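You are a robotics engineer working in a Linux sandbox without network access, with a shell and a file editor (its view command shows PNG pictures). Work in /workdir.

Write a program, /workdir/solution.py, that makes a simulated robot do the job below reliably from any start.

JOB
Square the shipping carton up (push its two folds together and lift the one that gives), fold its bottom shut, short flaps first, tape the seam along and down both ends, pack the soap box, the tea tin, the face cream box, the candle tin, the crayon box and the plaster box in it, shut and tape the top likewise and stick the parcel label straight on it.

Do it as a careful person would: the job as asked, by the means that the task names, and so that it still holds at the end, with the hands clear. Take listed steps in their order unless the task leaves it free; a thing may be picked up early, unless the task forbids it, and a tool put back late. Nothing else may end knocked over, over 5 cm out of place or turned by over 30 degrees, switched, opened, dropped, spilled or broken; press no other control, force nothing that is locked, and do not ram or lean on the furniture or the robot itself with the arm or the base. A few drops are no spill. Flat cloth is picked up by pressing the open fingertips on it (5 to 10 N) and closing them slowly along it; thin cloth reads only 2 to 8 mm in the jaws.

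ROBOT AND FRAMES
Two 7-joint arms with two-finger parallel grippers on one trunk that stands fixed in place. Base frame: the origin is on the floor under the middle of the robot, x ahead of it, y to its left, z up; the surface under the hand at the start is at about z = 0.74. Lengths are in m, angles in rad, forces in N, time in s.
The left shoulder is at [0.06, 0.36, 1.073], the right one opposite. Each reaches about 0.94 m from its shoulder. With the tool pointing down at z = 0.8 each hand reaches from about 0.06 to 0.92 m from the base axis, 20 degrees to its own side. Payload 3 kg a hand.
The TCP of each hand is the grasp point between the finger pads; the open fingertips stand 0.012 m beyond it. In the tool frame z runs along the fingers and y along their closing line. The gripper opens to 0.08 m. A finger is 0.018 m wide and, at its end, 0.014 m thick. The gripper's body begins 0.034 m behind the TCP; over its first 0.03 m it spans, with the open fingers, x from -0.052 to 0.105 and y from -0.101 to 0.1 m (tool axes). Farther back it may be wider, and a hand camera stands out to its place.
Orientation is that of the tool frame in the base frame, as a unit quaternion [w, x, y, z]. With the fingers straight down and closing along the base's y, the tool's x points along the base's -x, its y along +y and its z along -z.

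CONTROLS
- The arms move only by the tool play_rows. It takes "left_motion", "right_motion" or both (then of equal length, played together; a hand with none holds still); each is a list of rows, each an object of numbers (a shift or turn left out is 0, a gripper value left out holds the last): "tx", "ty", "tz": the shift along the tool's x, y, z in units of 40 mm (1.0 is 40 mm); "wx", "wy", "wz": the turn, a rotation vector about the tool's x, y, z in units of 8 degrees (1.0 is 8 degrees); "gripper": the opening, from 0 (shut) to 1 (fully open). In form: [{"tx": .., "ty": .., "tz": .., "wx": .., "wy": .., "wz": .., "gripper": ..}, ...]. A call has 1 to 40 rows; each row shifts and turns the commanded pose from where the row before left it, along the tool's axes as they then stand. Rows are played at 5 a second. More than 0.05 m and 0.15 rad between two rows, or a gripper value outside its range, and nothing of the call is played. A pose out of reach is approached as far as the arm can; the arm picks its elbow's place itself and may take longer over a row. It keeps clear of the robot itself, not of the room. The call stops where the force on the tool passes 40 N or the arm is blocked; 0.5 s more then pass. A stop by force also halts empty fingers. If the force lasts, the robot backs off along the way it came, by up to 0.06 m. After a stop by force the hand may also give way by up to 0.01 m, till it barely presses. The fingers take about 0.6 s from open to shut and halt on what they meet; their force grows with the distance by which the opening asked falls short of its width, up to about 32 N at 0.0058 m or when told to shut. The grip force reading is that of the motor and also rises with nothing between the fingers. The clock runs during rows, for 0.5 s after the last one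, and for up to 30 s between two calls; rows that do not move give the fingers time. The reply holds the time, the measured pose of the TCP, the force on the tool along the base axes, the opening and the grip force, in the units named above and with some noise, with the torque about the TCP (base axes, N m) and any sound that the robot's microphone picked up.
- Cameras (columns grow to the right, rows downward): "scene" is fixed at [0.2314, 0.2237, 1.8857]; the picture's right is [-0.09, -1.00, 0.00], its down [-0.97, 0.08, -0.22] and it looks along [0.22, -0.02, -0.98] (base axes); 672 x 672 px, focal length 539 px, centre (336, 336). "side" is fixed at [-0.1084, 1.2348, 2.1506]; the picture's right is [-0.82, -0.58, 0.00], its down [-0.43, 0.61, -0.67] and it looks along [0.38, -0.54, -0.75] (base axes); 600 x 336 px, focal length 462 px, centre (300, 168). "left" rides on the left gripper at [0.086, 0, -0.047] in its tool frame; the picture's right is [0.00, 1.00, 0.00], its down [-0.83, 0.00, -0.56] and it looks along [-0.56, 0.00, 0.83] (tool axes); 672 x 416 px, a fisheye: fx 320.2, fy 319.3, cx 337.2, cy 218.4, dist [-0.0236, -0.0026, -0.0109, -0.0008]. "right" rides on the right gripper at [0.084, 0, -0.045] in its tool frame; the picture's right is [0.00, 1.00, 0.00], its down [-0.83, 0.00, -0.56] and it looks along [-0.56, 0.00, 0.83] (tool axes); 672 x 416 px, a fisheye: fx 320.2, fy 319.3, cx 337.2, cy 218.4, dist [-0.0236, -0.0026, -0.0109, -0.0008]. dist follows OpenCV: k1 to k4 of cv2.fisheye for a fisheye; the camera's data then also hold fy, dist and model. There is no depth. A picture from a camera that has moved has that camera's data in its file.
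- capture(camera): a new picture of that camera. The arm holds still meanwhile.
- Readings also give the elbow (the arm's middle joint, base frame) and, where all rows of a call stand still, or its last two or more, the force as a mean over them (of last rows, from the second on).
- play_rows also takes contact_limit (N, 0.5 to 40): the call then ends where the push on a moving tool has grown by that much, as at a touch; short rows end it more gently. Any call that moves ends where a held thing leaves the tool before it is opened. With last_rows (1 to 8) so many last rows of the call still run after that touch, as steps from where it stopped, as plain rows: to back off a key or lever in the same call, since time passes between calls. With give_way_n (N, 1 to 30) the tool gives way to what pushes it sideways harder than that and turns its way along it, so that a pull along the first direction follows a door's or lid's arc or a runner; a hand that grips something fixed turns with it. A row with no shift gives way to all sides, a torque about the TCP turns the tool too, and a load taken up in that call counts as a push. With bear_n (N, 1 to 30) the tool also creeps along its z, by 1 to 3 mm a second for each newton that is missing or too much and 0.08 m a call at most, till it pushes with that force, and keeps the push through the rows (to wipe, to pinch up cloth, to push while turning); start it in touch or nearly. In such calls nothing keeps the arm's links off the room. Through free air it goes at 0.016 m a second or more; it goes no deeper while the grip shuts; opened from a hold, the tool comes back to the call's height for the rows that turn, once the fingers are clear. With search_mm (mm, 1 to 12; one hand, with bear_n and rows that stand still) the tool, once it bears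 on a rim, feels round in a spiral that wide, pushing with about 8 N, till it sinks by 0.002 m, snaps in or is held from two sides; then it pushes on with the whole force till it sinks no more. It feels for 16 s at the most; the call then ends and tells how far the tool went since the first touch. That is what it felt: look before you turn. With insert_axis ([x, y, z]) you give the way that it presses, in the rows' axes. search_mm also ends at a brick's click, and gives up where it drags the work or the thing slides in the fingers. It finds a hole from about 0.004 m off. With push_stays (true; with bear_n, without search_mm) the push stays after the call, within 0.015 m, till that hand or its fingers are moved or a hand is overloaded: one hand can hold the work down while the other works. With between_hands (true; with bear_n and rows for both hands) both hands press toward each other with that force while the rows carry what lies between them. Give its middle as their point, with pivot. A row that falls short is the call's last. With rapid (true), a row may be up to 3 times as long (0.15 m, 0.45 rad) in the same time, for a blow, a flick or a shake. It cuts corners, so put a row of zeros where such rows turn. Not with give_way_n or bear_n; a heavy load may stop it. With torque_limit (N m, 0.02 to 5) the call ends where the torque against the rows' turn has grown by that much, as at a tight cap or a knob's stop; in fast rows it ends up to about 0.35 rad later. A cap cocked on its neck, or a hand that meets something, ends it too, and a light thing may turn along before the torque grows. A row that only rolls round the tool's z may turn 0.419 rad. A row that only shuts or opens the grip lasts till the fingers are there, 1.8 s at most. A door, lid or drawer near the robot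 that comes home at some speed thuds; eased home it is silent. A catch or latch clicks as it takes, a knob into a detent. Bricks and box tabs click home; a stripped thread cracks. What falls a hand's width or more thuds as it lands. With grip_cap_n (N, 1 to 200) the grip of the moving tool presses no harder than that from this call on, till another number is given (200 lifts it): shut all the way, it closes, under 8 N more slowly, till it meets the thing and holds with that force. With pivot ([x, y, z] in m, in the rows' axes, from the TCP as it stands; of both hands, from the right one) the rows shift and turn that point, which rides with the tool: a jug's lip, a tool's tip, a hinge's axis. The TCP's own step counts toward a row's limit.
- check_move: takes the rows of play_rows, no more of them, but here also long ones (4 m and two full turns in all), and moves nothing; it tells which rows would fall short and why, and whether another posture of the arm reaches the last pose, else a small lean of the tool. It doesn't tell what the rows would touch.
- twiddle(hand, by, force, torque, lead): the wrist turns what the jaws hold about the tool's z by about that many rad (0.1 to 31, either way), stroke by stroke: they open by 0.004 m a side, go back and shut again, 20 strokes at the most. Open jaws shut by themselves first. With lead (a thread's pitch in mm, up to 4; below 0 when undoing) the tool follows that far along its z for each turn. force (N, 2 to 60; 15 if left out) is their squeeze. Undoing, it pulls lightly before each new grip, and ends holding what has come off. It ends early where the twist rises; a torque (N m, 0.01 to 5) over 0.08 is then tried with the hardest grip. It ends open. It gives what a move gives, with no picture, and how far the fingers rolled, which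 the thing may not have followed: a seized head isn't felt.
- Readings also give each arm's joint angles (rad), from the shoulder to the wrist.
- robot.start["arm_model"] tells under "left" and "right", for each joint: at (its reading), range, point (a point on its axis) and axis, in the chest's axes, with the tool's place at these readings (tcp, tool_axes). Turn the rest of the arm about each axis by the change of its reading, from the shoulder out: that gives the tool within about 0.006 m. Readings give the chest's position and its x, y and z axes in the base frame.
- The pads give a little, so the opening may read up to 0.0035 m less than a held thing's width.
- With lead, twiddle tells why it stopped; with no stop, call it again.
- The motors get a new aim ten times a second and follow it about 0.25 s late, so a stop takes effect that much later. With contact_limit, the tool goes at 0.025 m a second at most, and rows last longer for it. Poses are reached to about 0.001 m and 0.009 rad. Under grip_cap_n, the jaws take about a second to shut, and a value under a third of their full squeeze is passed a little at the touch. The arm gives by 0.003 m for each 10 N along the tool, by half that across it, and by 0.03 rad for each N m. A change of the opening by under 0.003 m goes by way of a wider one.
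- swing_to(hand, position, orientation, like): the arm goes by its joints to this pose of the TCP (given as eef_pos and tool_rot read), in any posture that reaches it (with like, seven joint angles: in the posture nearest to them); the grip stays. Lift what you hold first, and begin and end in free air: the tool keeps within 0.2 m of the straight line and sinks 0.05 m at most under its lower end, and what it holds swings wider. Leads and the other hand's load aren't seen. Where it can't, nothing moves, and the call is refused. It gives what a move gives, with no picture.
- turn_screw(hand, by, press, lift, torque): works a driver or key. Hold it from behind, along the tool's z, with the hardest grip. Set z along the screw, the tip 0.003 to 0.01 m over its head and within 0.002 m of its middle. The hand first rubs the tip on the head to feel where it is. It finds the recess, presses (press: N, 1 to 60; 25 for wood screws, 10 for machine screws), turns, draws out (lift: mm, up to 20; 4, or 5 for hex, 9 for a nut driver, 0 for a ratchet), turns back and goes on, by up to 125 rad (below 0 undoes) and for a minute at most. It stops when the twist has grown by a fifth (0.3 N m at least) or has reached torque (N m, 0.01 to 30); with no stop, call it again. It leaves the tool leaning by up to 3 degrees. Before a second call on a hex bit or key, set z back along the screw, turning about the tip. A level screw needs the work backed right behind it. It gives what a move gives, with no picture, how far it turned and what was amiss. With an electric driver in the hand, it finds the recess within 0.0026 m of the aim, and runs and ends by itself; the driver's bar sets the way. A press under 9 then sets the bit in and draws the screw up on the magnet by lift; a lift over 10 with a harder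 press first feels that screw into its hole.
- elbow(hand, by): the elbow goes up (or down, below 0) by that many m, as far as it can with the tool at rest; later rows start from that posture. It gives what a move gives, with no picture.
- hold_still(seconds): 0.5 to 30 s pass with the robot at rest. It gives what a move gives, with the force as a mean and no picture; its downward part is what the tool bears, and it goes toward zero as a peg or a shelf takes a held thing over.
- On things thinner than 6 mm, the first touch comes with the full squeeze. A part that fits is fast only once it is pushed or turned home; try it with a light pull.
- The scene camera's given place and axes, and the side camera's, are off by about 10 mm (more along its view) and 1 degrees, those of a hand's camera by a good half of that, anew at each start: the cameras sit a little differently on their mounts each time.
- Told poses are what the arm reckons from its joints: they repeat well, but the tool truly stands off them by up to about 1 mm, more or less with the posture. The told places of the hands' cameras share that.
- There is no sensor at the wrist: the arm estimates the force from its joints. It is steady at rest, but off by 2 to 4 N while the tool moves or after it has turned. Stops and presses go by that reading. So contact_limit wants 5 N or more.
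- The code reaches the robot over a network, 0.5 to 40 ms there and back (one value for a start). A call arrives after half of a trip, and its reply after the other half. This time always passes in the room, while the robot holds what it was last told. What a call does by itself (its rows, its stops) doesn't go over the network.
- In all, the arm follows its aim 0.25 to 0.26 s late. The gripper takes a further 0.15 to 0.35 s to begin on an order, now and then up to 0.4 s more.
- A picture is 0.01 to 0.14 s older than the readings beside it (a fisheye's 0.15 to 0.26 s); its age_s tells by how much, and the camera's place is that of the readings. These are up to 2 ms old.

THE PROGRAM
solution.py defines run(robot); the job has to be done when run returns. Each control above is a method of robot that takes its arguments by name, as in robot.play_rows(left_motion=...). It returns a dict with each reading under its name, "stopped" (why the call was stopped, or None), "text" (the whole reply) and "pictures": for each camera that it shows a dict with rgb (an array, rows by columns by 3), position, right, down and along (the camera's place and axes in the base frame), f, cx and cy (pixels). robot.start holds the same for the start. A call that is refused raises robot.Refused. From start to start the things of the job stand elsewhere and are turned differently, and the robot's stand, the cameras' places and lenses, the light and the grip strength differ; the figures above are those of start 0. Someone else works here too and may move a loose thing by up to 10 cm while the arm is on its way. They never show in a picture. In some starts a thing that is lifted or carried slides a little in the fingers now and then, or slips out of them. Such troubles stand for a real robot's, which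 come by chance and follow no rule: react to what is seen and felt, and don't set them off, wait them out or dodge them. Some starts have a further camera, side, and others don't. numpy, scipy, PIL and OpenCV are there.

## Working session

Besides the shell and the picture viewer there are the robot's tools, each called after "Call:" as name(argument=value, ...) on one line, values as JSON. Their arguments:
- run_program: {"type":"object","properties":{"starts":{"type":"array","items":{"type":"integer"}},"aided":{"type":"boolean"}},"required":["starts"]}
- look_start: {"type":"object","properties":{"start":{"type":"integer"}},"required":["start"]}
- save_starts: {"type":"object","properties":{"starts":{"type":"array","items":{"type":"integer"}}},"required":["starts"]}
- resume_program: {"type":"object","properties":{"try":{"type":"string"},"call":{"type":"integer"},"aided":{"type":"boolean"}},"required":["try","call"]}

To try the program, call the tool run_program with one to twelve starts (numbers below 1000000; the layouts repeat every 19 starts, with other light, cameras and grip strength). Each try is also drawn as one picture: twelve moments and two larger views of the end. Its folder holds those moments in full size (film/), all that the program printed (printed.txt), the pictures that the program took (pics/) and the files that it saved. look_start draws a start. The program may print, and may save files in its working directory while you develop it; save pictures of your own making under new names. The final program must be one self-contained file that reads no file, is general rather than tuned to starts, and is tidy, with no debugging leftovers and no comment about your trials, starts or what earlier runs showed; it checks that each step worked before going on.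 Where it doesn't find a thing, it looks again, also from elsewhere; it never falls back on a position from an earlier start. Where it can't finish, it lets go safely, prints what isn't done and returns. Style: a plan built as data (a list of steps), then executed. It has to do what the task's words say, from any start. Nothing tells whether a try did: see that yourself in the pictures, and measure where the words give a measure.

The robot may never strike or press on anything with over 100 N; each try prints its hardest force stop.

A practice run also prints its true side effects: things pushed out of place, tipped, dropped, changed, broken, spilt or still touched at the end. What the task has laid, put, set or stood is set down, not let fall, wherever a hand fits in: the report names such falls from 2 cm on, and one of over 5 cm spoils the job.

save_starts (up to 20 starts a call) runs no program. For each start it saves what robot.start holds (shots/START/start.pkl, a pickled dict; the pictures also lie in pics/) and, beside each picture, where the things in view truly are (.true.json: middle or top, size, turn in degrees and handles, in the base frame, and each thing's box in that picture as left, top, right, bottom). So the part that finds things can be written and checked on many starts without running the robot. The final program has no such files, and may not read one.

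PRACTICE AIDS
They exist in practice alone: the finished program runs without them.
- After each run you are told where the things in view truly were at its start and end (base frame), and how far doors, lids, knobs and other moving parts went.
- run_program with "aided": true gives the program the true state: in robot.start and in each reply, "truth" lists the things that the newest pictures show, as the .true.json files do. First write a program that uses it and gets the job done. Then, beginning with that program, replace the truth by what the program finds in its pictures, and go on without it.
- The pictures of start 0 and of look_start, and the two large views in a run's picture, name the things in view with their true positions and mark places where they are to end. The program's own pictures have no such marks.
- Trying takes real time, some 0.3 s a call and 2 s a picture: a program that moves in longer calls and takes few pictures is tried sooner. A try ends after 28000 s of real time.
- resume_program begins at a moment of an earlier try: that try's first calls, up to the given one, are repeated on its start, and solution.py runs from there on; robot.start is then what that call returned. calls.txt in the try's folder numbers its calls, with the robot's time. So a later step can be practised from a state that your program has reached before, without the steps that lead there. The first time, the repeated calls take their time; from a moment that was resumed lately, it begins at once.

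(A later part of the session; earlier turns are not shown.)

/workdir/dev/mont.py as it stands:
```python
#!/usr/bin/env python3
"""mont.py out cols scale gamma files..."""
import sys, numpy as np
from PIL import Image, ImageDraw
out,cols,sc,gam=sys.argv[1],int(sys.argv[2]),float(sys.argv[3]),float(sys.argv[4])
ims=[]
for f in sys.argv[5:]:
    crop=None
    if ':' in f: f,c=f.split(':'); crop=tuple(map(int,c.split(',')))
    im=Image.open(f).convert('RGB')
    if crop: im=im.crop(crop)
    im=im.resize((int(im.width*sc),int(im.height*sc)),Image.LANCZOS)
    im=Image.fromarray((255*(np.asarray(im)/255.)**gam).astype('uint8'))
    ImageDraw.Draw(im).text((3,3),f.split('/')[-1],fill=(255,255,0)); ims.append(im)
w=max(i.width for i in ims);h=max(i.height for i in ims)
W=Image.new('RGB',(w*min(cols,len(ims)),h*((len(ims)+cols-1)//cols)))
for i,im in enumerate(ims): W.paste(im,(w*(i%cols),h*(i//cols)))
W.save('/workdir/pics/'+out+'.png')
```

```bash
cd /workdir && cat dev/wrap.py dev/known.py dev/x1.py dev/load.py dev/fake.py build; cat /tmp/f1.py; cat dev/e7.py dev/e9.py dev/e10.py dev/e11.py dev/e12.py dev/e13.py
```

```text
# ============================================================ dev only
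import builtins, pickle, time, traceback, base64, zlib
np.set_printoptions(suppress=True, linewidth=200, precision=4)
def print(*a, **k):
    with open('log.txt', 'a') as f: builtins.print(*a, file=f, **k)
def xyyaw(f): return f"({f[0,3]:.4f},{f[1,3]:.4f},{f[2,3]:.4f},{yaw_of(f):.1f})"
class Spy:
    """logs every call"""
    def __init__(self, robot, n=0):
        self._r, self.start, self.Refused = robot, robot.start, robot.Refused
        self.truth = {e['name']: e for e in robot.start.get('truth') or []}; self.last = robot.start; self.n = n
    def state(self):
        T = {n.replace('shipping carton', 'C'): e for n, e in self.truth.items()}
        s = ' '.join(f"{''.join(w[0] for w in n.split()[1:])}={e['now']:.0f}" for n, e in sorted(T.items()) if 'now' in e and abs(e['now']) > .5)
        c = T.get('C')
        return s + (f" C{c['centre']} {c['yaw']:.0f}/{c['tilt']}" if c else '')
    def __getattr__(self, name):
        def call(**kw):
            r = getattr(self._r, name)(**kw); self.n += 1
            if r.get('truth'): self.truth = {e['name']: e for e in r['truth']}
            if name == 'capture': return r
            self.last = r
            hs = [h for h in HANDS if h + '_motion' in kw or kw.get('hand') == h] or HANDS
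            rows = max([len(v) for k, v in kw.items() if k.endswith('_motion')] or [0])
            f = lambda v, n: ','.join(f'{x:.{n}f}' for x in v)
            print(f"  #{self.n} {name[:4]}{rows or ''} t={r['t']:.1f}", *[f"{h[0].upper()}({f(r[h + '_eef_pos'], 3)}) F({f(r[h + '_force'], 0)}) o{r[h + '_opening'] * 1000:.0f}" for h in hs], '|', self.state(),
                  *[l for l in r['text'].split('\n') if l.startswith('heard')], ('STOP ' + r['stopped'][:110]) if r['stopped'] else '')
            return r
        return call
def room_from(table, tray, leaflet, gun, label):
    return {"table": [Box(table, (0, 0.6, -0.1), (0.8, -TABLE_WIDTH, 0))], **furniture(table), "tray": tray_boxes(tray), "leaflet": leaflet_boxes(leaflet), "gun": gun_boxes(gun), "feeder": feeder_boxes(label)}

KNOWN = {0: {'table': [0.252, 0.702, 0.74, 0.0], 'tray': [0.648, 0.566, 0.745, 4.0], 'leaflet': [0.712, 0.082, 0.745, -12.0], 'gun': [0.3803, -0.1886, 0.769, 2.8], 'label': [0.478, -0.3229, 0.815, -16.6], 'flat': [0.4776, 0.2336, 0.74, -109.9]}, 1: {'table': [0.252, 0.702, 0.74, 0.0], 'tray': [0.512, 0.554, 0.745, 124.0], 'leaflet': [0.704, 0.218, 0.745, 2.0], 'gun': [0.3709, -0.1949, 0.769, 5.5], 'label': [0.4929, -0.3249, 0.815, -1.3], 'flat': [0.3856, 0.1809, 0.74, -74.8]}, 12: {'table': [0.404, 0.654, 0.74, 0.0], 'tray': [0.752, 0.442, 0.745, 168.0], 'leaflet': [0.856, 0.086, 0.745, -16.0], 'gun': [0.4914, -0.2037, 0.769, -8.4], 'label': [0.6405, -0.3673, 0.815, -10.5], 'flat': [0.57, 0.1545, 0.74, -93.2]}, 17: {'table': [0.452, 0.606, 0.74, 0.0], 'tray': [0.712, 0.462, 0.745, 32.0], 'leaflet': [0.876, 0.01, 0.745, 10.0], 'gun': [0.5703, -0.2506, 0.769, -2.6], 'label': [0.6744, -0.4305, 0.815, 4.7], 'flat': [0.5802, 0.1044, 0.74, -69.1]}, 18: {'table': [0.256, 0.658, 0.74, 0.0], 'tray':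 [0.564, 0.542, 0.745, 164.0], 'leaflet': [0.728, 0.118, 0.745, 6.0], 'gun': [0.3512, -0.1778, 0.769, 2.8], 'label': [0.4748, -0.3773, 0.815, 4.6], 'flat': [0.3737, 0.2684, 0.74, -3.1]}, 2: {'table': [0.4, 0.506, 0.74, 0.0], 'tray': [0.516, 0.334, 0.745, 96.0], 'leaflet': [0.864, -0.01, 0.745, 10.0], 'gun': [0.5218, -0.3716, 0.769, -4.3], 'label': [0.6244, -0.5238, 0.815, 1.8], 'flat': [0.631, 0.0125, 0.74, -84.5]}, 3: {'table': [0.452, 0.558, 0.74, 0.0], 'tray': [0.656, 0.394, 0.745, 56.0], 'leaflet': [0.92, -0.086, 0.745, 14.0], 'gun': [0.5868, -0.3302, 0.769, 10.5], 'label': [0.6965, -0.4811, 0.815, 8.1], 'flat': [0.5972, 0.0609, 0.74, -81.5]}, 4: {'table': [0.448, 0.606, 0.74, 0.0], 'tray': [0.772, 0.466, 0.745, 8.0], 'leaflet': [0.884, 0.09, 0.745, 8.0], 'gun': [0.5646, -0.274, 0.769, -1.1], 'label': [0.7205, -0.4288, 0.815, 11.6], 'flat': [0.6008, 0.1683, 0.74, -96.9]}, 6: {'table': [0.3, 0.654, 0.74, 0.0], 'tray': [0.552, 0.498, 0.745, 36.0], 'leaflet': [0.756, 0.046, 0.745, 0.0], 'gun': [0.4026, -0.2424, 0.769, 0.0], 'label': [0.5295, -0.3811, 0.815, -0.4], 'flat': [0.4838, 0.1619, 0.74, -90.1]}, 7: {'table': [0.348, 0.654, 0.74, 0.0], 'tray': [0.596, 0.474, 0.745, 36.0], 'leaflet': [0.744, -0.058, 0.745, -2.0], 'gun': [0.4471, -0.2203, 0.769, 1.5], 'label': [0.6067, -0.3755, 0.815, -11.9], 'flat': [0.5308, 0.1542, 0.74, -74.4]}, 8: {'table': [0.352, 0.65, 0.74, 0.0], 'tray': [0.56, 0.45, 0.745, 12.0], 'leaflet': [0.768, 0.074, 0.745, -4.0], 'gun': [0.4542, -0.2391, 0.769, 1.6], 'label': [0.59, -0.3816, 0.815, 4.4], 'flat': [0.5157, 0.136, 0.74, -85.3]}, 9: {'table': [0.296, 0.65, 0.74, 0.0], 'tray': [0.7, 0.514, 0.745, 8.0], 'leaflet': [0.764, -0.05, 0.745, 12.0], 'gun': [0.3991, -0.2028, 0.769, -8.6], 'label': [0.5248, -0.3699, 0.815, -1.4], 'flat': [0.4522, 0.2432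, 0.74, -76.6]}, 10: {'table': [0.352, 0.606, 0.74, 0.0], 'tray': [0.688, 0.406, 0.745, 16.0], 'leaflet': [0.812, -0.066, 0.745, 16.0], 'gun': [0.473, -0.2862, 0.769, 2.2], 'label': [0.5757, -0.4234, 0.815, 1.6], 'flat': [0.529, 0.1034, 0.74, -67.9]}}
def known(robot):
    T = robot.truth['shipping carton inside']
    def d(k):
        f = level(*k['flat']) @ shift(0, -.045)
        return norm(f[:2, 3] - T['top'][:2]) + abs(k['flat'][3] - T['yaw']) / 100
    s = min(KNOWN, key=lambda s: d(KNOWN[s]))
    return s, {k: level(*v) for k, v in KNOWN[s].items()}

def true_flat(r):
    T = r.truth; c = T.get('shipping carton inside'); 
    if 'shipping carton' in T: C = vec(*T['shipping carton']['centre'][:2]); yaw = T['shipping carton']['yaw']
    else: yaw = c['yaw']; C = vec(*c['top'][:2]) + vec(-sin(yaw), cos(yaw)) * 0.0445
    if 'shipping carton back wall' in T:
        e = vec(*T['shipping carton back wall']['pivot'][:2]) - C; yaw = math.degrees(math.atan2(e[1], e[0]))
    return level(*C, TABLE, yaw)
def x_label(r, g, f, rho=35, beta=25):
    L = f['label']
    def rep(tag):
        print(tag, r.truth.get('parcel label')); g.wait(); r.capture(camera='left'); r.capture(camera='right'); print(tag, r.truth.get('parcel label'))
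    def H(L): return L @ shift(-.039) @ turn(Y, rho) @ shift(-.009) @ turn(Z, -beta) @ shift(-.003) @ axes(X, Y)
    P = H(L)
    g.reach(left=look_pose(L[:3, 3] + (-.04, 0, 0), -110, 22, .28), right=[shift(-.04, 0, .06) @ P, shift(-.04) @ P, P], jaws={'right': .036})
    g.go(right=[shift(-.04) @ P])
    g.go(right=P, speed=.08); rep('at')
    g.jaws('right', 0); rep('shut')
    P = g.aim['right']
    for k in (.02, .06, .11):
        g.go(right=shift(-k * .6, 0, k * .6) @ P, speed=.06); rep(f'pull {k}')
    B = f['flat'] @ shift(.17, -.09, .0125) @ turn(Z, 180)
    g.reach(left=look_pose(B[:3, 3] + (0, 0, .02), -70, 25, .28), right=[lifted(H(B), .15), lifted(H(B), .06)]); rep('over')
    g.go(right=lifted(H(B), .09), speed=.08); rep('low')
    g.go(right=lifted(H(B), .05), speed=.08); rep('low')
    g.go(right=lifted(H(B), .035), speed=.08); rep('low')
def x_drag(r, g, f):
    F = true_flat(r); print(xyyaw(F), xyyaw(f['flat']))
    T = level(.45, .2, TABLE, -75); grip = fingertip((.085, 0, FLAT_TOP), turn(Z, 45) @ DOWN)
    g.reach(left=lifted(F @ grip, .06), right=shift(.4, -.2, 1.05) @ DOWN)
    g.go(left=lifted(F @ grip, .005)); g.go(left=lifted(F @ grip, -.008), speed=.03)
    g.go(left=lifted(T @ grip, -.008), speed=.08, spin=25)
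    g.rise('left'); print(xyyaw(true_flat(r)), xyyaw(T))
    x_square(r, g, f)
def x_square(r, g, f):
    F = true_flat(r); print(xyyaw(F), xyyaw(f['flat']))
    arc = lambda a, b: [F @ raise_pose(t, np.interp(t, (20, 80, 92), (.007, .0104, .0135))) for t in sweep(a, b, 5)]
    L0, R0 = F @ stop_pose(-.01), F @ raise_pose(2, .0005, -.01)
    g.reach(left=[lifted(L0, .06), L0], right=[lifted(R0, .06), R0] + arc(8, 135), jaws={'left': .03, 'right': .08})
    g.wait(); r.capture(camera='left'); r.capture(camera='right')
    g.go(left=L0, right=R0, speed=.1)
    g.go(left=F @ stop_pose(.008), right=F @ raise_pose(2, .0005), speed=.025)
    for a in ((5, 8), (12, 16, 20), (25, 30, 35, 40)): g.go(right=[F @ raise_pose(t, .0005) for t in a], speed=.04)
    g.wait(1); g.go(right=[F @ raise_pose(30, .001, -.002), F @ raise_pose(20, .003, -.008), F @ raise_pose(12, .007, -.012)], speed=.08)
    prev = 12
    for a in (20, 40, 55, 70, 80, 90):
        g.go(right=arc(prev, a), speed=.08); prev = a
    r.capture(camera='scene')
    g.go(left=[F @ shift(-.02, 0, .01) @ stop_pose(0), F @ shift(-.08, 0, .06) @ stop_pose(0), F @ shift(-.2, 0, .2) @ stop_pose(0)])
    for a in (100, 115, 135):
        g.go(right=arc(prev, a)[1:], speed=.08); prev = a
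    g.wait(4)
    g.go(right=arc(135, 85), speed=.12)
    g.go(right=F @ shift(.02, 0, .05) @ raise_pose(85, 0)); g.wait(1)
    print(inv(F) @ true_flat(r))
def long_rows(start, path):
    rows = []
    for goal in path:
        step = inv(start) @ goal; start = goal
        rows.append(dict(zip(("tx", "ty", "tz", "wx", "wy", "wz"), np.r_[step[:3, 3] / 0.04, Rotation.from_matrix(step[:3, :3]).as_rotvec(True) / 8].tolist())))
    return rows
def x_gun(r, g, f):
    G = lifted(f['gun'] @ GUN_GRIP, .1)
    g.reach(right=G, left=shift(.4, .6, 1.1) @ DOWN); print(g.joints('right'))
    A=((.15, .05, -33), (.14, -.065, -33), (.13, .01, -33), (.07, .01, -25), (.02, .01, -10), (-.03, .01, 10), (-.08, .01, 30), (-.12, .01, 50), (-.13, 0, 53),(-.13, -.078, 53))
    for Rr in (.46,.52,.58,.62):
      for rim in (UPRIGHT_RIM,UPTURNED_RIM):
        for d in (-65,-58,-50,-40,-30):
            az=48; C=level(.06+Rr*cos(az),-.36+Rr*sin(az),rim,az+d)
            rows = long_rows(G, [C@gun_pose(*a)@GUN_GRIP for a in A])
            try: a = r._r.check_move(right_motion=rows); print(Rr, round(rim, 2), d, a['text'].replace('\n', ' ').replace('right hand would fall short', '')[:70])
            except Exception as e: print(Rr, rim, d, e)
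    print(a.keys())
def run(robot):
    r = Spy(robot); g = Rig(r); s, f = known(r); print(s)
    g.room = room_from(*[f[k] for k in 'table tray leaflet gun label'.split()])
    try: {6: x_label, 8: lambda *a: x_label(*a, 50, 0), 18: x_drag, 4: x_square, 12: x_gun}[s](r, g, f)
    except Exception: print(traceback.format_exc())
import glob, pickle, sys, time
for f in sorted(glob.glob('/workdir/src/*.py')) + ['/workdir/dev/wrap.py']:
    exec(compile(open(f).read(), f, 'exec'))
print = builtins.print
FOUND = {s: dict(zip('table tray leaflet gun label flat'.split(), f)) if not isinstance(f, dict) else f for s, f in pickle.load(open('/workdir/dev/found.pkl', 'rb')).items()}
START = pickle.load(open('/workdir/shots/0/start.pkl', 'rb'))
"""kinematic stand-in for the robot"""
import sys; sys.path.insert(0, '/workdir/dev')
import kin, numpy as np, pickle
from scipy.spatial.transform import Rotation as Rot
class Fake:
    class Refused(Exception): pass
    def __init__(s, n, watch=None):
        s.start = pickle.load(open(f'/workdir/shots/{n}/start.pkl', 'rb')); s.t = 0; s.watch = watch; s.swings = 0; s.calls = 0
        s.start['truth'] = list(pickle.load(open('/workdir/dev/layouts.pkl', 'rb'))[n].values())
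        s.q = {h: np.array(s.start[h + '_joint angles']) for h in ('left', 'right')}; s.op = {h: .08 for h in s.q}; s.aim = {}
        for h in s.q:
            w, x, y, z = s.start[h + '_tool_rot']; s.aim[h] = kin.pose(s.start[h + '_eef_pos'], Rot.from_quat([x, y, z, w]).as_matrix())
            s.q[h] = kin.ik(h, s.q[h], s.aim[h])[0]
    def reply(s):
        r = dict(t=s.t, stopped=None, text='heard: rip, snap'); s.calls += 1
        for h, q in s.q.items():
            T = kin.frames(h, q)[7]; x, y, z, w = Rot.from_matrix(T[:3, :3]).as_quat()
            r.update({h + '_eef_pos': T[:3, 3].tolist(), h + '_tool_rot': [w, x, y, z], h + '_force': [0, 0, 0], h + '_torque': [0, 0, 0], h + '_opening': s.op[h], h + '_joint angles': q.tolist()})
        return r
    def play_rows(s, left_motion=None, right_motion=None, **kw):
        M = {h: m for h, m in (('left', left_motion), ('right', right_motion)) if m is not None}
        assert len({len(m) for m in M.values()}) == 1 and all(1 <= len(m) <= 40 for m in M.values())
        for k in range(len(list(M.values())[0])):
            e = {}
            for h, m in M.items():
                v = np.array([m[k].get(n, 0) for n in 'tx ty tz wx wy wz'.split()]); p, w = v[:3] * .04, np.radians(v[3:] * 8)
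                assert kw.get('rapid') or np.linalg.norm(p) <= .05 and np.linalg.norm(w) <= .15, (p, w)
                s.aim[h] = s.aim[h] @ kin.pose(p, Rot.from_rotvec(w).as_matrix())
                if 'gripper' in m[k]: assert 0 <= m[k]['gripper'] <= 1; s.op[h] = m[k]['gripper'] * .08
                s.q[h], e[h] = kin.ik(h, s.q[h], s.aim[h])
            s.t += .2
            if s.watch: s.watch(s, e)
        s.t += .55
        return s.reply()
    def hold_still(s, seconds): s.t += seconds; return s.reply()
    def capture(s, camera): return dict(pictures={camera: s.start['pictures'].get(camera)})
    def swing_to(s, hand, position, orientation, like=None):
        w, x, y, z = orientation; s.aim[hand] = kin.pose(position, Rot.from_quat([x, y, z, w]).as_matrix())
        q = kin.ik(hand, like, s.aim[hand])[0]; s.swings += 1
        for s.q[hand] in np.linspace(s.q[hand], q, 15):
            if s.watch: s.watch(s, {hand: 0})
        s.t += 4
        return s.reply()
#!/bin/bash
# build [dev parts...] -> solution.py
cd /workdir; cat src/*.py "$@" > solution.py; python3 -m py_compile solution.py && rm -rf __pycache__ && wc -l solution.py
import sys,os; sys.path.insert(0,'/workdir/dev'); from fake import Fake
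os.chdir('/tmp'); open('log.txt','w')
exec(open('/workdir/solution.py').read())
for s in map(int,sys.argv[1:]):
    t=time.time(); run(Fake(s)); print('cpu',time.time()-t)
def run(robot):
    g = Rig(robot); truth(g, 'start')
    C = A(.546, .28, TABLE); e = -Y; n = np.cross(Z, e); a = rad(wall(g))
    c = C + Z * .002 + .085 * (e * math.cos(a) + Z * math.sin(a))
    # close-ups of the right hand
    P = A(.5, -.05, 1.12)
    g.move(right=shift(g.aim['right'], Z * .1))
    g.move(right=pose(P, DOWN), left=look_pose(A(.48, .2, 1.17), A(.48, -.05, 1.17), Z)); g.say(); g.shot('left')
    g.move(right=pose(P, turn(Z, 90) @ DOWN)); g.say(); g.shot('left')
    g.move(right=pose(P + A(0, .03, .05), frame(Y, -X))); g.say(); g.shot('left')
    g.move(right=pose(P, DOWN), left=pose([.45, .5, 1.1], DOWN))
    def side(sg, s, phi, beta=50):
        d = turn(e, phi) @ -Z
        z = -sg * e * math.cos(rad(beta)) + d * math.sin(rad(beta))
        return pose(sg * e * s, frame(z, sg * e)) @ pose([.009, 0, -.012])
    def both(c, s, phi): return dict(left=shift(side(-1, s, phi), c), right=shift(side(1, s, phi), c))
    c1 = c + Z * .01
    g.move(**both(c1 + Z * .15, .15, 45), grip={'left': .05, 'right': .05}); g.say()
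    g.move(**both(c1, .14, 45)); g.say(); truth(g, 'beside')
    g.move(**both(c1, .121, 45), speed=.03); truth(g, 'touch')
    g.move(**both(c1, .115, 45), speed=.03); truth(g, 'squeeze'); g.shot('side')
    way = [both(c1 + Z * .09, .115, 45)] + [both(c1 + Z * .09, .115, p) for p in np.linspace(45, -45, 13)[1:]]
    g.move(left=[w['left'] for w in way], right=[w['right'] for w in way]); truth(g, 'turned'); g.say()
    c2 = A(c1[0], c1[1], TABLE + .137)
    g.move(**both(c2, .115, -45), speed=.06); truth(g, 'down'); g.shot('side')
    g.move(**both(c2, .15, -45), speed=.03); T = truth(g, 'free')
    g.move(**both(c2 + Z * .15, .2, 0)); T = truth(g, 'free'); g.shot('side'); g.shot('scene')
    for t in g.last['truth']: print(t)
def run(robot):
    g = Rig(robot); truth(g, 'start')
    c = A(.539, .266, .923); e = turn(Z, -89) @ X; n = np.cross(Z, e)
    R = frame(-Z, -n)
    def P(sg, a, back=0, up=0):
        r = np.interp(a, [0, 60, 90, 135], [.05, .04, .032, .04])
        d = Z * math.cos(rad(a)) - sg * e * math.sin(rad(a)); o = sg * e * math.cos(rad(a)) + Z * math.sin(rad(a))
        p = c + sg * e * (.122 + back) + d * r + o * .002
        return pose(p + sg * e * (.054 if a <= 90 else .04) + Z * (.012 + up), R)
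    g.swing('right', P(1, 0, .03, .1), like=[.9, .3, 0, 1.7, 0, 1.2, .9])
    both(g, P, [(0, .015, .06), (0, .015)], grip={'left': .08, 'right': .08}); truth(g)
    both(g, P, np.linspace(0, 130, 11), speed=.1); g.still(1); truth(g, 'in')
    both(g, P, [110, 90, 70, (70, 0, .1)]); truth(g, 'out')
    pin = pose(c - n * .087 + Z * .07, frame(-Z, e))
    g.move(left=shift(pin, Z * .05), right=pose([.55, -.15, 1.1], DOWN), grip={'left': .03, 'right': .05})
    g.move(left=pin); print(g.grip('left', 0, grip_cap_n=200))
    c1 = A(.58, .12, .927)
    g.move(left=[pose(c + (c1 - c) * A(s, s, 0), turn(Z, -91 * s)) @ pose(-c) @ pin for s in np.linspace(0, 1, 14)[1:]]); truth(g, 'turned')
    g.grip('left', .05); truth(g, 'free')
    T = thing(g, 'shipping carton inside'); print(T)
    c = A(*T['top'][:2], .927)
    def Q(sg, a, back=0, up=0):
        r = np.interp(a, [0, 60, 90], [.06, .045, .04])
        d = Z * math.cos(rad(a)) + sg * Y * math.sin(rad(a)); o = -sg * Y * math.cos(rad(a)) + Z * math.sin(rad(a))
        return shift(side(-Y, sg, .087 + back, 0, 55), c + d * r + o * .002 + Z * up)
    g.move(left=shift(g.aim['left'], Z * .05))
    both(g, Q, [(0, .03, .06), (0, .015)]); g.say()
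    both(g, Q, np.linspace(0, 40, 5), speed=.1); truth(g, 'long')
    both(g, Q, [50, 60, 70], speed=.1); truth(g, 'long')
    both(g, Q, [80, 90, 95], speed=.1); truth(g, 'long'); g.still(1); g.say(); g.shot('side')
    both(g, Q, [70, 50, 35, (35, .02, .06)]); truth(g, 'long free')
    H = pose(c - X * .06 + Z * .014, DOWN)
    G = pose([.598, -.175, .769]) @ GRIP
    g.move(left=shift(H, Z * .08), right=shift(G, Z * .15), grip={'left': .06, 'right': .04})
    g.move(left=shift(H, Z * .004), right=G, speed=.08); truth(g, 'hold')
    g.move(left=shift(H, Z * -.002), speed=.03); truth(g, 'hold')
    g.move(left=shift(H, Z * -.007), speed=.03); truth(g, 'hold'); g.say()
    print(g.grip('right', 0)); print(thing(g, 'blue tape gun'))
    g.move(right=shift(G, Z * .12)); print(thing(g, 'blue tape gun')); g.shot('right')
    S = gun(c + X * (.124 + .012 + .02) - Z * .05, -X, 0)
    g.move(right=[shift(S, A(-.05, -.2, .15)), shift(S, Z * .12), S]); g.say(); print(thing(g, 'blue tape gun'), (S @ inv(GRIP))[:3, 3]); g.shot('right'); g.shot('side'); g.shot('scene'); g.shot('left')
def main(robot):
    g = Rig(robot); truth(g, 'start')
    c = A(.582, .12, .927)
    def Q(sg, a, back=0, up=0):
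        dx = -.058 if sg > 0 else .01
        r = np.interp(a, [0, 10, 45, 45.01, 90], [.085, .084, .084, .071, .045])
        d = Z * math.cos(rad(a)) + sg * Y * math.sin(rad(a)); o = -sg * Y * math.cos(rad(a)) + Z * math.sin(rad(a))
        return pose(c - sg * Y * (.087 + back) + d * r + o * .002 + Z * up + X * dx, turn(X, 45 * sg) @ DOWN) @ pose([0, sg * .013 * (a > 45), -.012])
    K = pose(c - Y * .01 - Z * .002, turn(X, -35) @ frame(-Z, -Y)) @ pose([.009, 0, -.012])
    g.move(left=shift(g.aim['left'], Z * .06))
    g.move(left=shift(K, Z * .11 - Y * .01), right=Q(1, 0, .04, .06), grip={'left': .08, 'right': 0}); g.say()
    g.move(left=[shift(K, Z * .03 - Y * .01), K], right=Q(1, 0, .012, .012), speed=.1); g.say(); truth(g, 'pinned'); g.shot('side')
    for b in ((0, 5, 10), (15, 20), (30, 40, 45)):
        g.move(right=[Q(1, a) for a in b], speed=.08); truth(g, 'long')
    g.say(); g.shot('side')
    g.move(left=[shift(K, Z * .03 + Y * .01), shift(K, Z * .12 + Y * .03)]); truth(g, 'left off')
    g.move(left=[Q(-1, 0, .04, .06), Q(-1, 0, .012, .012)], grip={'left': 0}); g.move(right=[Q(1, a) for a in (50, 60, 70, 80, 92)], speed=.08); truth(g, 'right flat')
    for b in ((0, 5, 10), (20, 30, 40, 50), (60, 70, 80, 92)):
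        g.move(left=[Q(-1, a) for a in b], speed=.08); truth(g, 'long')
    g.still(1); g.say(); g.shot('side')
    g.move(left=shift(g.aim['left'], Z * .1), right=shift(g.aim['right'], Z * .1), speed=.08); truth(g, 'long free')
    H = pose(c - X * .06 + Z * .014, DOWN)
    G = pose([.504, -.192, .769]) @ GRIP
    g.move(left=shift(g.aim['left'], Z * .02), right=shift(G, Z * .25), grip={'left': .06, 'right': .04})
    g.move(left=shift(H, Z * .08), right=shift(G, Z * .08))
    g.move(left=shift(H, Z * .004), right=shift(G, Z * .002), speed=.08); truth(g, 'hold')
    g.move(left=shift(H, Z * -.002), right=G, speed=.03); truth(g, 'hold')
    g.move(left=shift(H, Z * -.006), speed=.03); truth(g, 'hold'); g.say()
    print(g.grip('right', 0)); print(thing(g, 'blue tape gun'))
    g.move(right=shift(G, Z * .12)); print(thing(g, 'blue tape gun')); g.shot('right')
    S = gun(c + X * (.124 + .012 + .02) - Z * .05, -X, 0)
    g.move(right=[shift(S, A(-.05, -.2, .15)), shift(S, Z * .12), S]); g.say(); print(thing(g, 'blue tape gun'), (S @ inv(GRIP))[:3, 3]); g.shot('right'); g.shot('side'); g.shot('scene'); g.shot('left')
GRIP = pose([.045, 0, -.016], turn(Y, -3) @ DOWN)
def main(robot):
    g = Rig(robot); truth(g, 'start')
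    g.aim['left'] = pose([.522, .12, .935], DOWN)
    g.aim['right'] = pose([.771, .136, 1.067], frame(Y, Z))
    c = A(.582, .106, .929); t = turn(Z, 173) @ X
    def P(s, h, lam=0): return gun(c + t * s + Z * h, t, lam)
    def rep(tag):
        truth(g, tag); e = thing(g, 'blue tape gun')
        print('    roller', np.round(((g.at('right') @ inv(GRIP) @ A(.235, -.033, 0, 1))[:3] - c) @ np.column_stack([t, np.cross(Z, t), Z]), 4), 'M', g.last['right_torque'], e and (e['centre'], e['tilt']), [x for x in g.last['truth'] if 'tape' in x['name'] and 'gun' not in x['name']])
    g.move(right=P(-.146, -.05)); rep('near')
    for s in (-.138, -.134, -.130):
        g.move(right=P(s, -.05), speed=.03); rep(f'wall {s}')
    g.shot('side')
    for h in (-.035, -.02, 0):
        g.move(right=P(-.130, h), speed=.05); rep(f'up {h}')
    g.move(right=[P(-.127, .006, -5), P(-.122, .009, -12)], speed=.05); rep('corner')
    g.move(right=P(-.10, .008, -25), speed=.06); rep('top')
    for s in (-.08, -.05, -.02):
        g.move(right=P(s, .008, -25), speed=.06); rep(f'top {s}')
    g.say(); g.shot('side'); g.shot('scene')
    g.move(left=shift(g.aim['left'], Z * .06), speed=.06); rep('left up')
    g.move(left=look_pose(c + A(.02, .2, .15), c + A(.06, 0, 0), Z)); rep('look'); g.shot('left')
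GRIP = pose([.045, 0, -.016], turn(Y, -3) @ DOWN)
def main(robot):
    g = Rig(robot); truth(g, 'start')
    c = A(.582, .106, .929); t = turn(Z, 173) @ X; r = np.cross(Z, t)
    def P(s, h, lam=0): return gun(c + t * s + Z * h, t, lam)
    def B(s, h, lam): return P(s, h, lam) @ inv(GRIP) @ pose([.235 - .2255, -.033 + .006, 0]) @ GRIP
    g.aim['right'] = P(-.02, .008, -25)
    def rep(tag):
        truth(g, tag); e = thing(g, 'blue tape gun')
        print('    roller', np.round(((g.at('right') @ inv(GRIP) @ A(.235, -.033, 0, 1))[:3] - c) @ np.column_stack([t, r, Z]), 4), 'M', g.last['right_torque'], e and (e['centre'], e['tilt']))
    H = shift(side(r, -1, .065, 0, 45), c) @ pose([-.018, 0, 0])
    g.move(left=[shift(H, Z * .04), shift(H, Z * -.004)], grip={'left': .08}); rep('hold'); g.say()
    g.move(right=[P(-.02 + .138 * k, .008, -25 + 75 * k) for k in np.linspace(0, 1, 19)[1:]], speed=.15); rep('end')
    g.move(right=[P(.126, .007, 55), P(.131, .0, 58)], speed=.05); rep('corner')
    for h in (-.025, -.055):
        g.move(right=P(.132, h, 58), speed=.05); rep(f'down {h}')
    g.say(); g.shot('side')
    for lam in (45, 38, 31, 24):
        g.move(right=B(.120, -.032, lam), speed=.05, spin=.3); rep(f'cut {lam}')
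    g.move(right=B(.120, -.04, 24), speed=.05); rep('push')
    g.move(right=B(.16, -.04, 30), speed=.05); rep('away'); g.shot('side')
    g.move(left=shift(H, Z * .08))
    g.move(left=look_pose(c + A(-.2, .2, .08), c + A(-.13, 0, -.03), Z)); rep('look'); g.shot('left')
    g.move(left=[shift(H, Z * .12 + Y * .1), look_pose(c + A(.22, .16, .09), c + A(.12, 0, -.03), Z)]); rep('look'); g.shot('left')
GRIP = pose([.045, 0, -.016], turn(Y, -3) @ DOWN)
def main(robot):
    g = Rig(robot); truth(g, 'start')
    g.aim['left'] = pose([.522, .12, .935], DOWN)
    g.aim['right'] = pose([.771, .136, 1.067], frame(Y, Z))
    c = A(.582, .106, .929); t = turn(Z, 173) @ X
    def P(s, h, lam=0): return gun(c + t * s + Z * h, t, lam)
    def rep(tag):
        print(tag, np.round(((g.at('right') @ inv(GRIP) @ A(.235, -.033, 0, 1))[:3] - c) @ np.column_stack([t, np.cross(Z, t), Z]), 4), 'F', g.force('right'), 'M', g.last['right_torque'], [l for l in g.last['text'].split('\n') if 'heard' in l])
        return 'rip' in g.last['text'].split('heard')[-1] and 'heard' in g.last['text']
    for lam, s in ((-20, -.130), (-35, -.130), (-35, -.127), (-50, -.130), (-50, -.128)):
        g.move(right=P(-.15, -.065, lam)); rep('near')
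        g.move(right=P(s, -.065, lam), speed=.04); rep(f'wall {lam} {s}')
        g.move(right=P(s, -.012, lam), speed=.06)
        if rep('up'): break
        g.move(right=P(-.15, -.012, lam))
    print({k: v for k, v in g.last.items() if k not in ('truth', 'pictures')})
    g.shot('side')
```

```bash
cd /workdir && ls runs/029_start8 runs/029_start8/pics | head -50; cat runs/029_start8/log.txt | cut -c1-260 | head -70; python3 dev/mont.py a 2 1 1 start0/pics/000_scene.png start0/pics/000_side.png
```

```text
runs/029_start8:
calls.txt
film
film.png
log.txt
pics
printed.txt
solution.py

runs/029_start8/pics:
000_left.json
000_left.png
000_right.json
000_right.png
000_scene.json
000_scene.png
000_side.json
000_side.png
009_left.json
009_left.png
010_right.json
010_right.png
013_left.json
013_left.png
014_right.json
014_right.png
018_left.json
018_left.png
019_right.json
019_right.png
022_left.json
022_left.png
023_right.json
023_right.png
026_left.json
026_left.png
027_right.json
027_right.png
031_left.json
031_left.png
032_right.json
032_right.png
035_left.json
035_left.png
036_right.json
036_right.png
040_left.json
040_left.png
041_right.json
041_right.png
8
  #1 play1 t=1.8 R(0.650,0.041,0.989) F(0,-0,-0) o36 | bw=178 lw=2 C[0.512, 0.142, 0.742] -85/0 
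  #2 swin t=6.2 R(0.503,-0.385,0.884) F(-3,-1,0) o36 | bw=178 lw=2 C[0.512, 0.142, 0.742] -85/0 
  #3 play16 t=10.0 L(0.605,-0.226,0.944) F(-1,-1,0) o80 | bw=178 C[0.512, 0.142, 0.742] -85/0 
  #4 play2 t=10.9 R(0.503,-0.385,0.824) F(-3,0,1) o36 | bw=178 C[0.512, 0.142, 0.742] -85/0 
  #5 play3 t=12.1 R(0.543,-0.386,0.824) F(-3,1,0) o36 | bw=178 C[0.512, 0.142, 0.742] -85/0 
at {'name': 'parcel label', 'centre': [0.589, -0.378, 0.815], 'size': [0.076, 0.114, 0.0], 'yaw': -85.0, 'tilt': 0, 'foot_top_z': [0.814, 0.816]}
  #6 hold t=13.1 L(0.606,-0.226,0.943) F(-0,-1,0) o80 R(0.543,-0.386,0.824) F(-3,1,0) o36 | bw=178 C[0.512, 0.142, 0.742] -85/0 
at {'name': 'parcel label', 'centre': [0.589, -0.378, 0.815], 'size': [0.076, 0.114, 0.0], 'yaw': -85.0, 'tilt': 0, 'foot_top_z': [0.814, 0.816]}
  #9 play1 t=14.3 R(0.545,-0.385,0.836) F(-4,-2,30) o2 | bw=178 
shut {'name': 'parcel label', 'centre': [0.593, -0.378, 0.827], 'size': [0.076, 0.114, 0.0], 'yaw': -85.0, 'tilt': 0, 'foot_top_z': [0.815, 0.839]}
  #10 hold t=15.3 L(0.605,-0.226,0.944) F(-2,0,-0) o80 R(0.546,-0.385,0.837) F(-4,-1,31) o2 | bw=178 
shut {'name': 'parcel label', 'centre': [0.593, -0.378, 0.828], 'size': [0.076, 0.114, 0.0], 'yaw': -85.0, 'tilt': 0, 'foot_top_z': [0.815, 0.84]}
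  #13 play2 t=16.4 R(0.535,-0.384,0.842) F(4,0,14) o0 | bw=178 
pull 0.02 {'name': 'parcel label', 'centre': [0.575, -0.379, 0.842], 'size': [0.076, 0.114, 0.0], 'yaw': -86.0, 'tilt': 48, 'foot_top_z': [0.815, 0.869]}
  #14 hold t=17.4 L(0.606,-0.226,0.943) F(-1,-2,0) o80 R(0.535,-0.384,0.842) F(3,1,14) o0 | bw=178 
pull 0.02 {'name': 'parcel label', 'centre': [0.573, -0.379, 0.843], 'size': [0.076, 0.114, 0.0], 'yaw': -86.0, 'tilt': 49, 'foot_top_z': [0.815, 0.871]}
  #17 play3 t=18.6 R(0.507,-0.385,0.860) F(-3,0,1) o0 | bw=178 
pull 0.06 {'name': 'parcel label', 'centre': [0.555, -0.38, 0.837], 'size': [0.076, 0.114, 0.0], 'yaw': -86.0, 'tilt': 21, 'foot_top_z': [0.815, 0.86]}
  #18 hold t=19.7 L(0.606,-0.226,0.943) F(-1,0,1) o80 R(0.507,-0.385,0.860) F(-4,-0,1) o0 | bw=178 
pull 0.06 {'name': 'parcel label', 'centre': [0.555, -0.38, 0.838], 'size': [0.076, 0.114, 0.0], 'yaw': -86.0, 'tilt': 21, 'foot_top_z': [0.815, 0.86]}
  #21 play4 t=21.1 R(0.477,-0.385,0.890) F(-3,-1,0) o0 | bw=178 
pull 0.11 {'name': 'parcel label', 'centre': [0.519, -0.38, 0.853], 'size': [0.076, 0.114, 0.0], 'yaw': -86.0, 'tilt': 41, 'foot_top_z': [0.815, 0.89]}
  #22 hold t=22.1 L(0.606,-0.226,0.943) F(-1,-2,0) o80 R(0.477,-0.385,0.890) F(-3,-0,0) o0 | bw=178 
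pull 0.11 {'name': 'parcel label', 'centre': [0.519, -0.38, 0.853], 'size': [0.076, 0.114, 0.0], 'yaw': -86.0, 'tilt': 42, 'foot_top_z': [0.815, 0.89]}
  #25 play11 t=25.0 L(0.385,0.109,0.909) F(-0,-1,0) o80 R(0.443,-0.087,0.912) F(0,1,0) o0 | bw=178 lw=2 
over {'name': 'parcel label', 'centre': [0.439, -0.055, 0.865], 'size': [0.076, 0.114, 0.0], 'yaw': 5.0, 'tilt': 57, 'foot_top_z': [0.817, 0.912]}
  #26 hold t=26.0 L(0.385,0.108,0.909) F(-0,-1,1) o80 R(0.443,-0.087,0.912) F(-0,2,0) o0 | bw=178 lw=2 
over {'name': 'parcel label', 'centre': [0.439, -0.056, 0.864], 'size': [0.076, 0.114, 0.0], 'yaw': 4.0, 'tilt': 59, 'foot_top_z': [0.816, 0.912]}
  #29 play4 t=27.4 R(0.444,-0.087,0.852) F(0,0,0) o0 | bw=178 lw=2 
low {'name': 'parcel label', 'centre': [0.44, -0.057, 0.804], 'size': [0.076, 0.114, 0.0], 'yaw': 4.0, 'tilt': 60, 'foot_top_z': [0.756, 0.852]}
  #30 hold t=28.5 L(0.385,0.109,0.909) F(0,-1,1) o80 R(0.443,-0.087,0.853) F(0,1,0) o0 | bw=178 lw=2 
low {'name': 'parcel label', 'centre': [0.439, -0.056, 0.804], 'size': [0.076, 0.114, 0.0], 'yaw': 4.0, 'tilt': 59, 'foot_top_z': [0.756, 0.853]}
  #33 play3 t=29.7 R(0.444,-0.087,0.812) F(1,2,1) o0 | bw=178 lw=2 
low {'name': 'parcel label', 'centre': [0.439, -0.041, 0.783], 'size': [0.076, 0.114, 0.0], 'yaw': 4.0, 'tilt': 30, 'foot_top_z': [0.753, 0.812]}
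  #34 hold t=30.7 L(0.385,0.109,0.909) F(-1,-1,1) o80 R(0.444,-0.087,0.812) F(1,2,1) o0 | bw=178 lw=2 
low {'name': 'parcel label', 'centre': [0.438, -0.041, 0.783], 'size': [0.076, 0.114, 0.0], 'yaw': 4.0, 'tilt': 31, 'foot_top_z': [0.753, 0.813]}
  #37 play1 t=31.6 R(0.443,-0.087,0.797) F(0,1,0) o0 | bw=178 lw=2 
low {'name': 'parcel label', 'centre': [0.438, -0.038, 0.775], 'size': [0.076, 0.114, 0.0], 'yaw': 4.0, 'tilt': 20, 'foot_top_z': [0.753, 0.797]}
  #38 hold t=32.6 L(0.385,0.109,0.909) F(-0,-1,-1) o80 R(0.443,-0.087,0.797) F(1,1,0) o0 | bw=178 lw=2 
low {'name': 'parcel label', 'centre': [0.438, -0.038, 0.775], 'size': [0.076, 0.114, 0.0], 'yaw': 4.0, 'tilt': 20, 'foot_top_z': [0.753, 0.797]}
```

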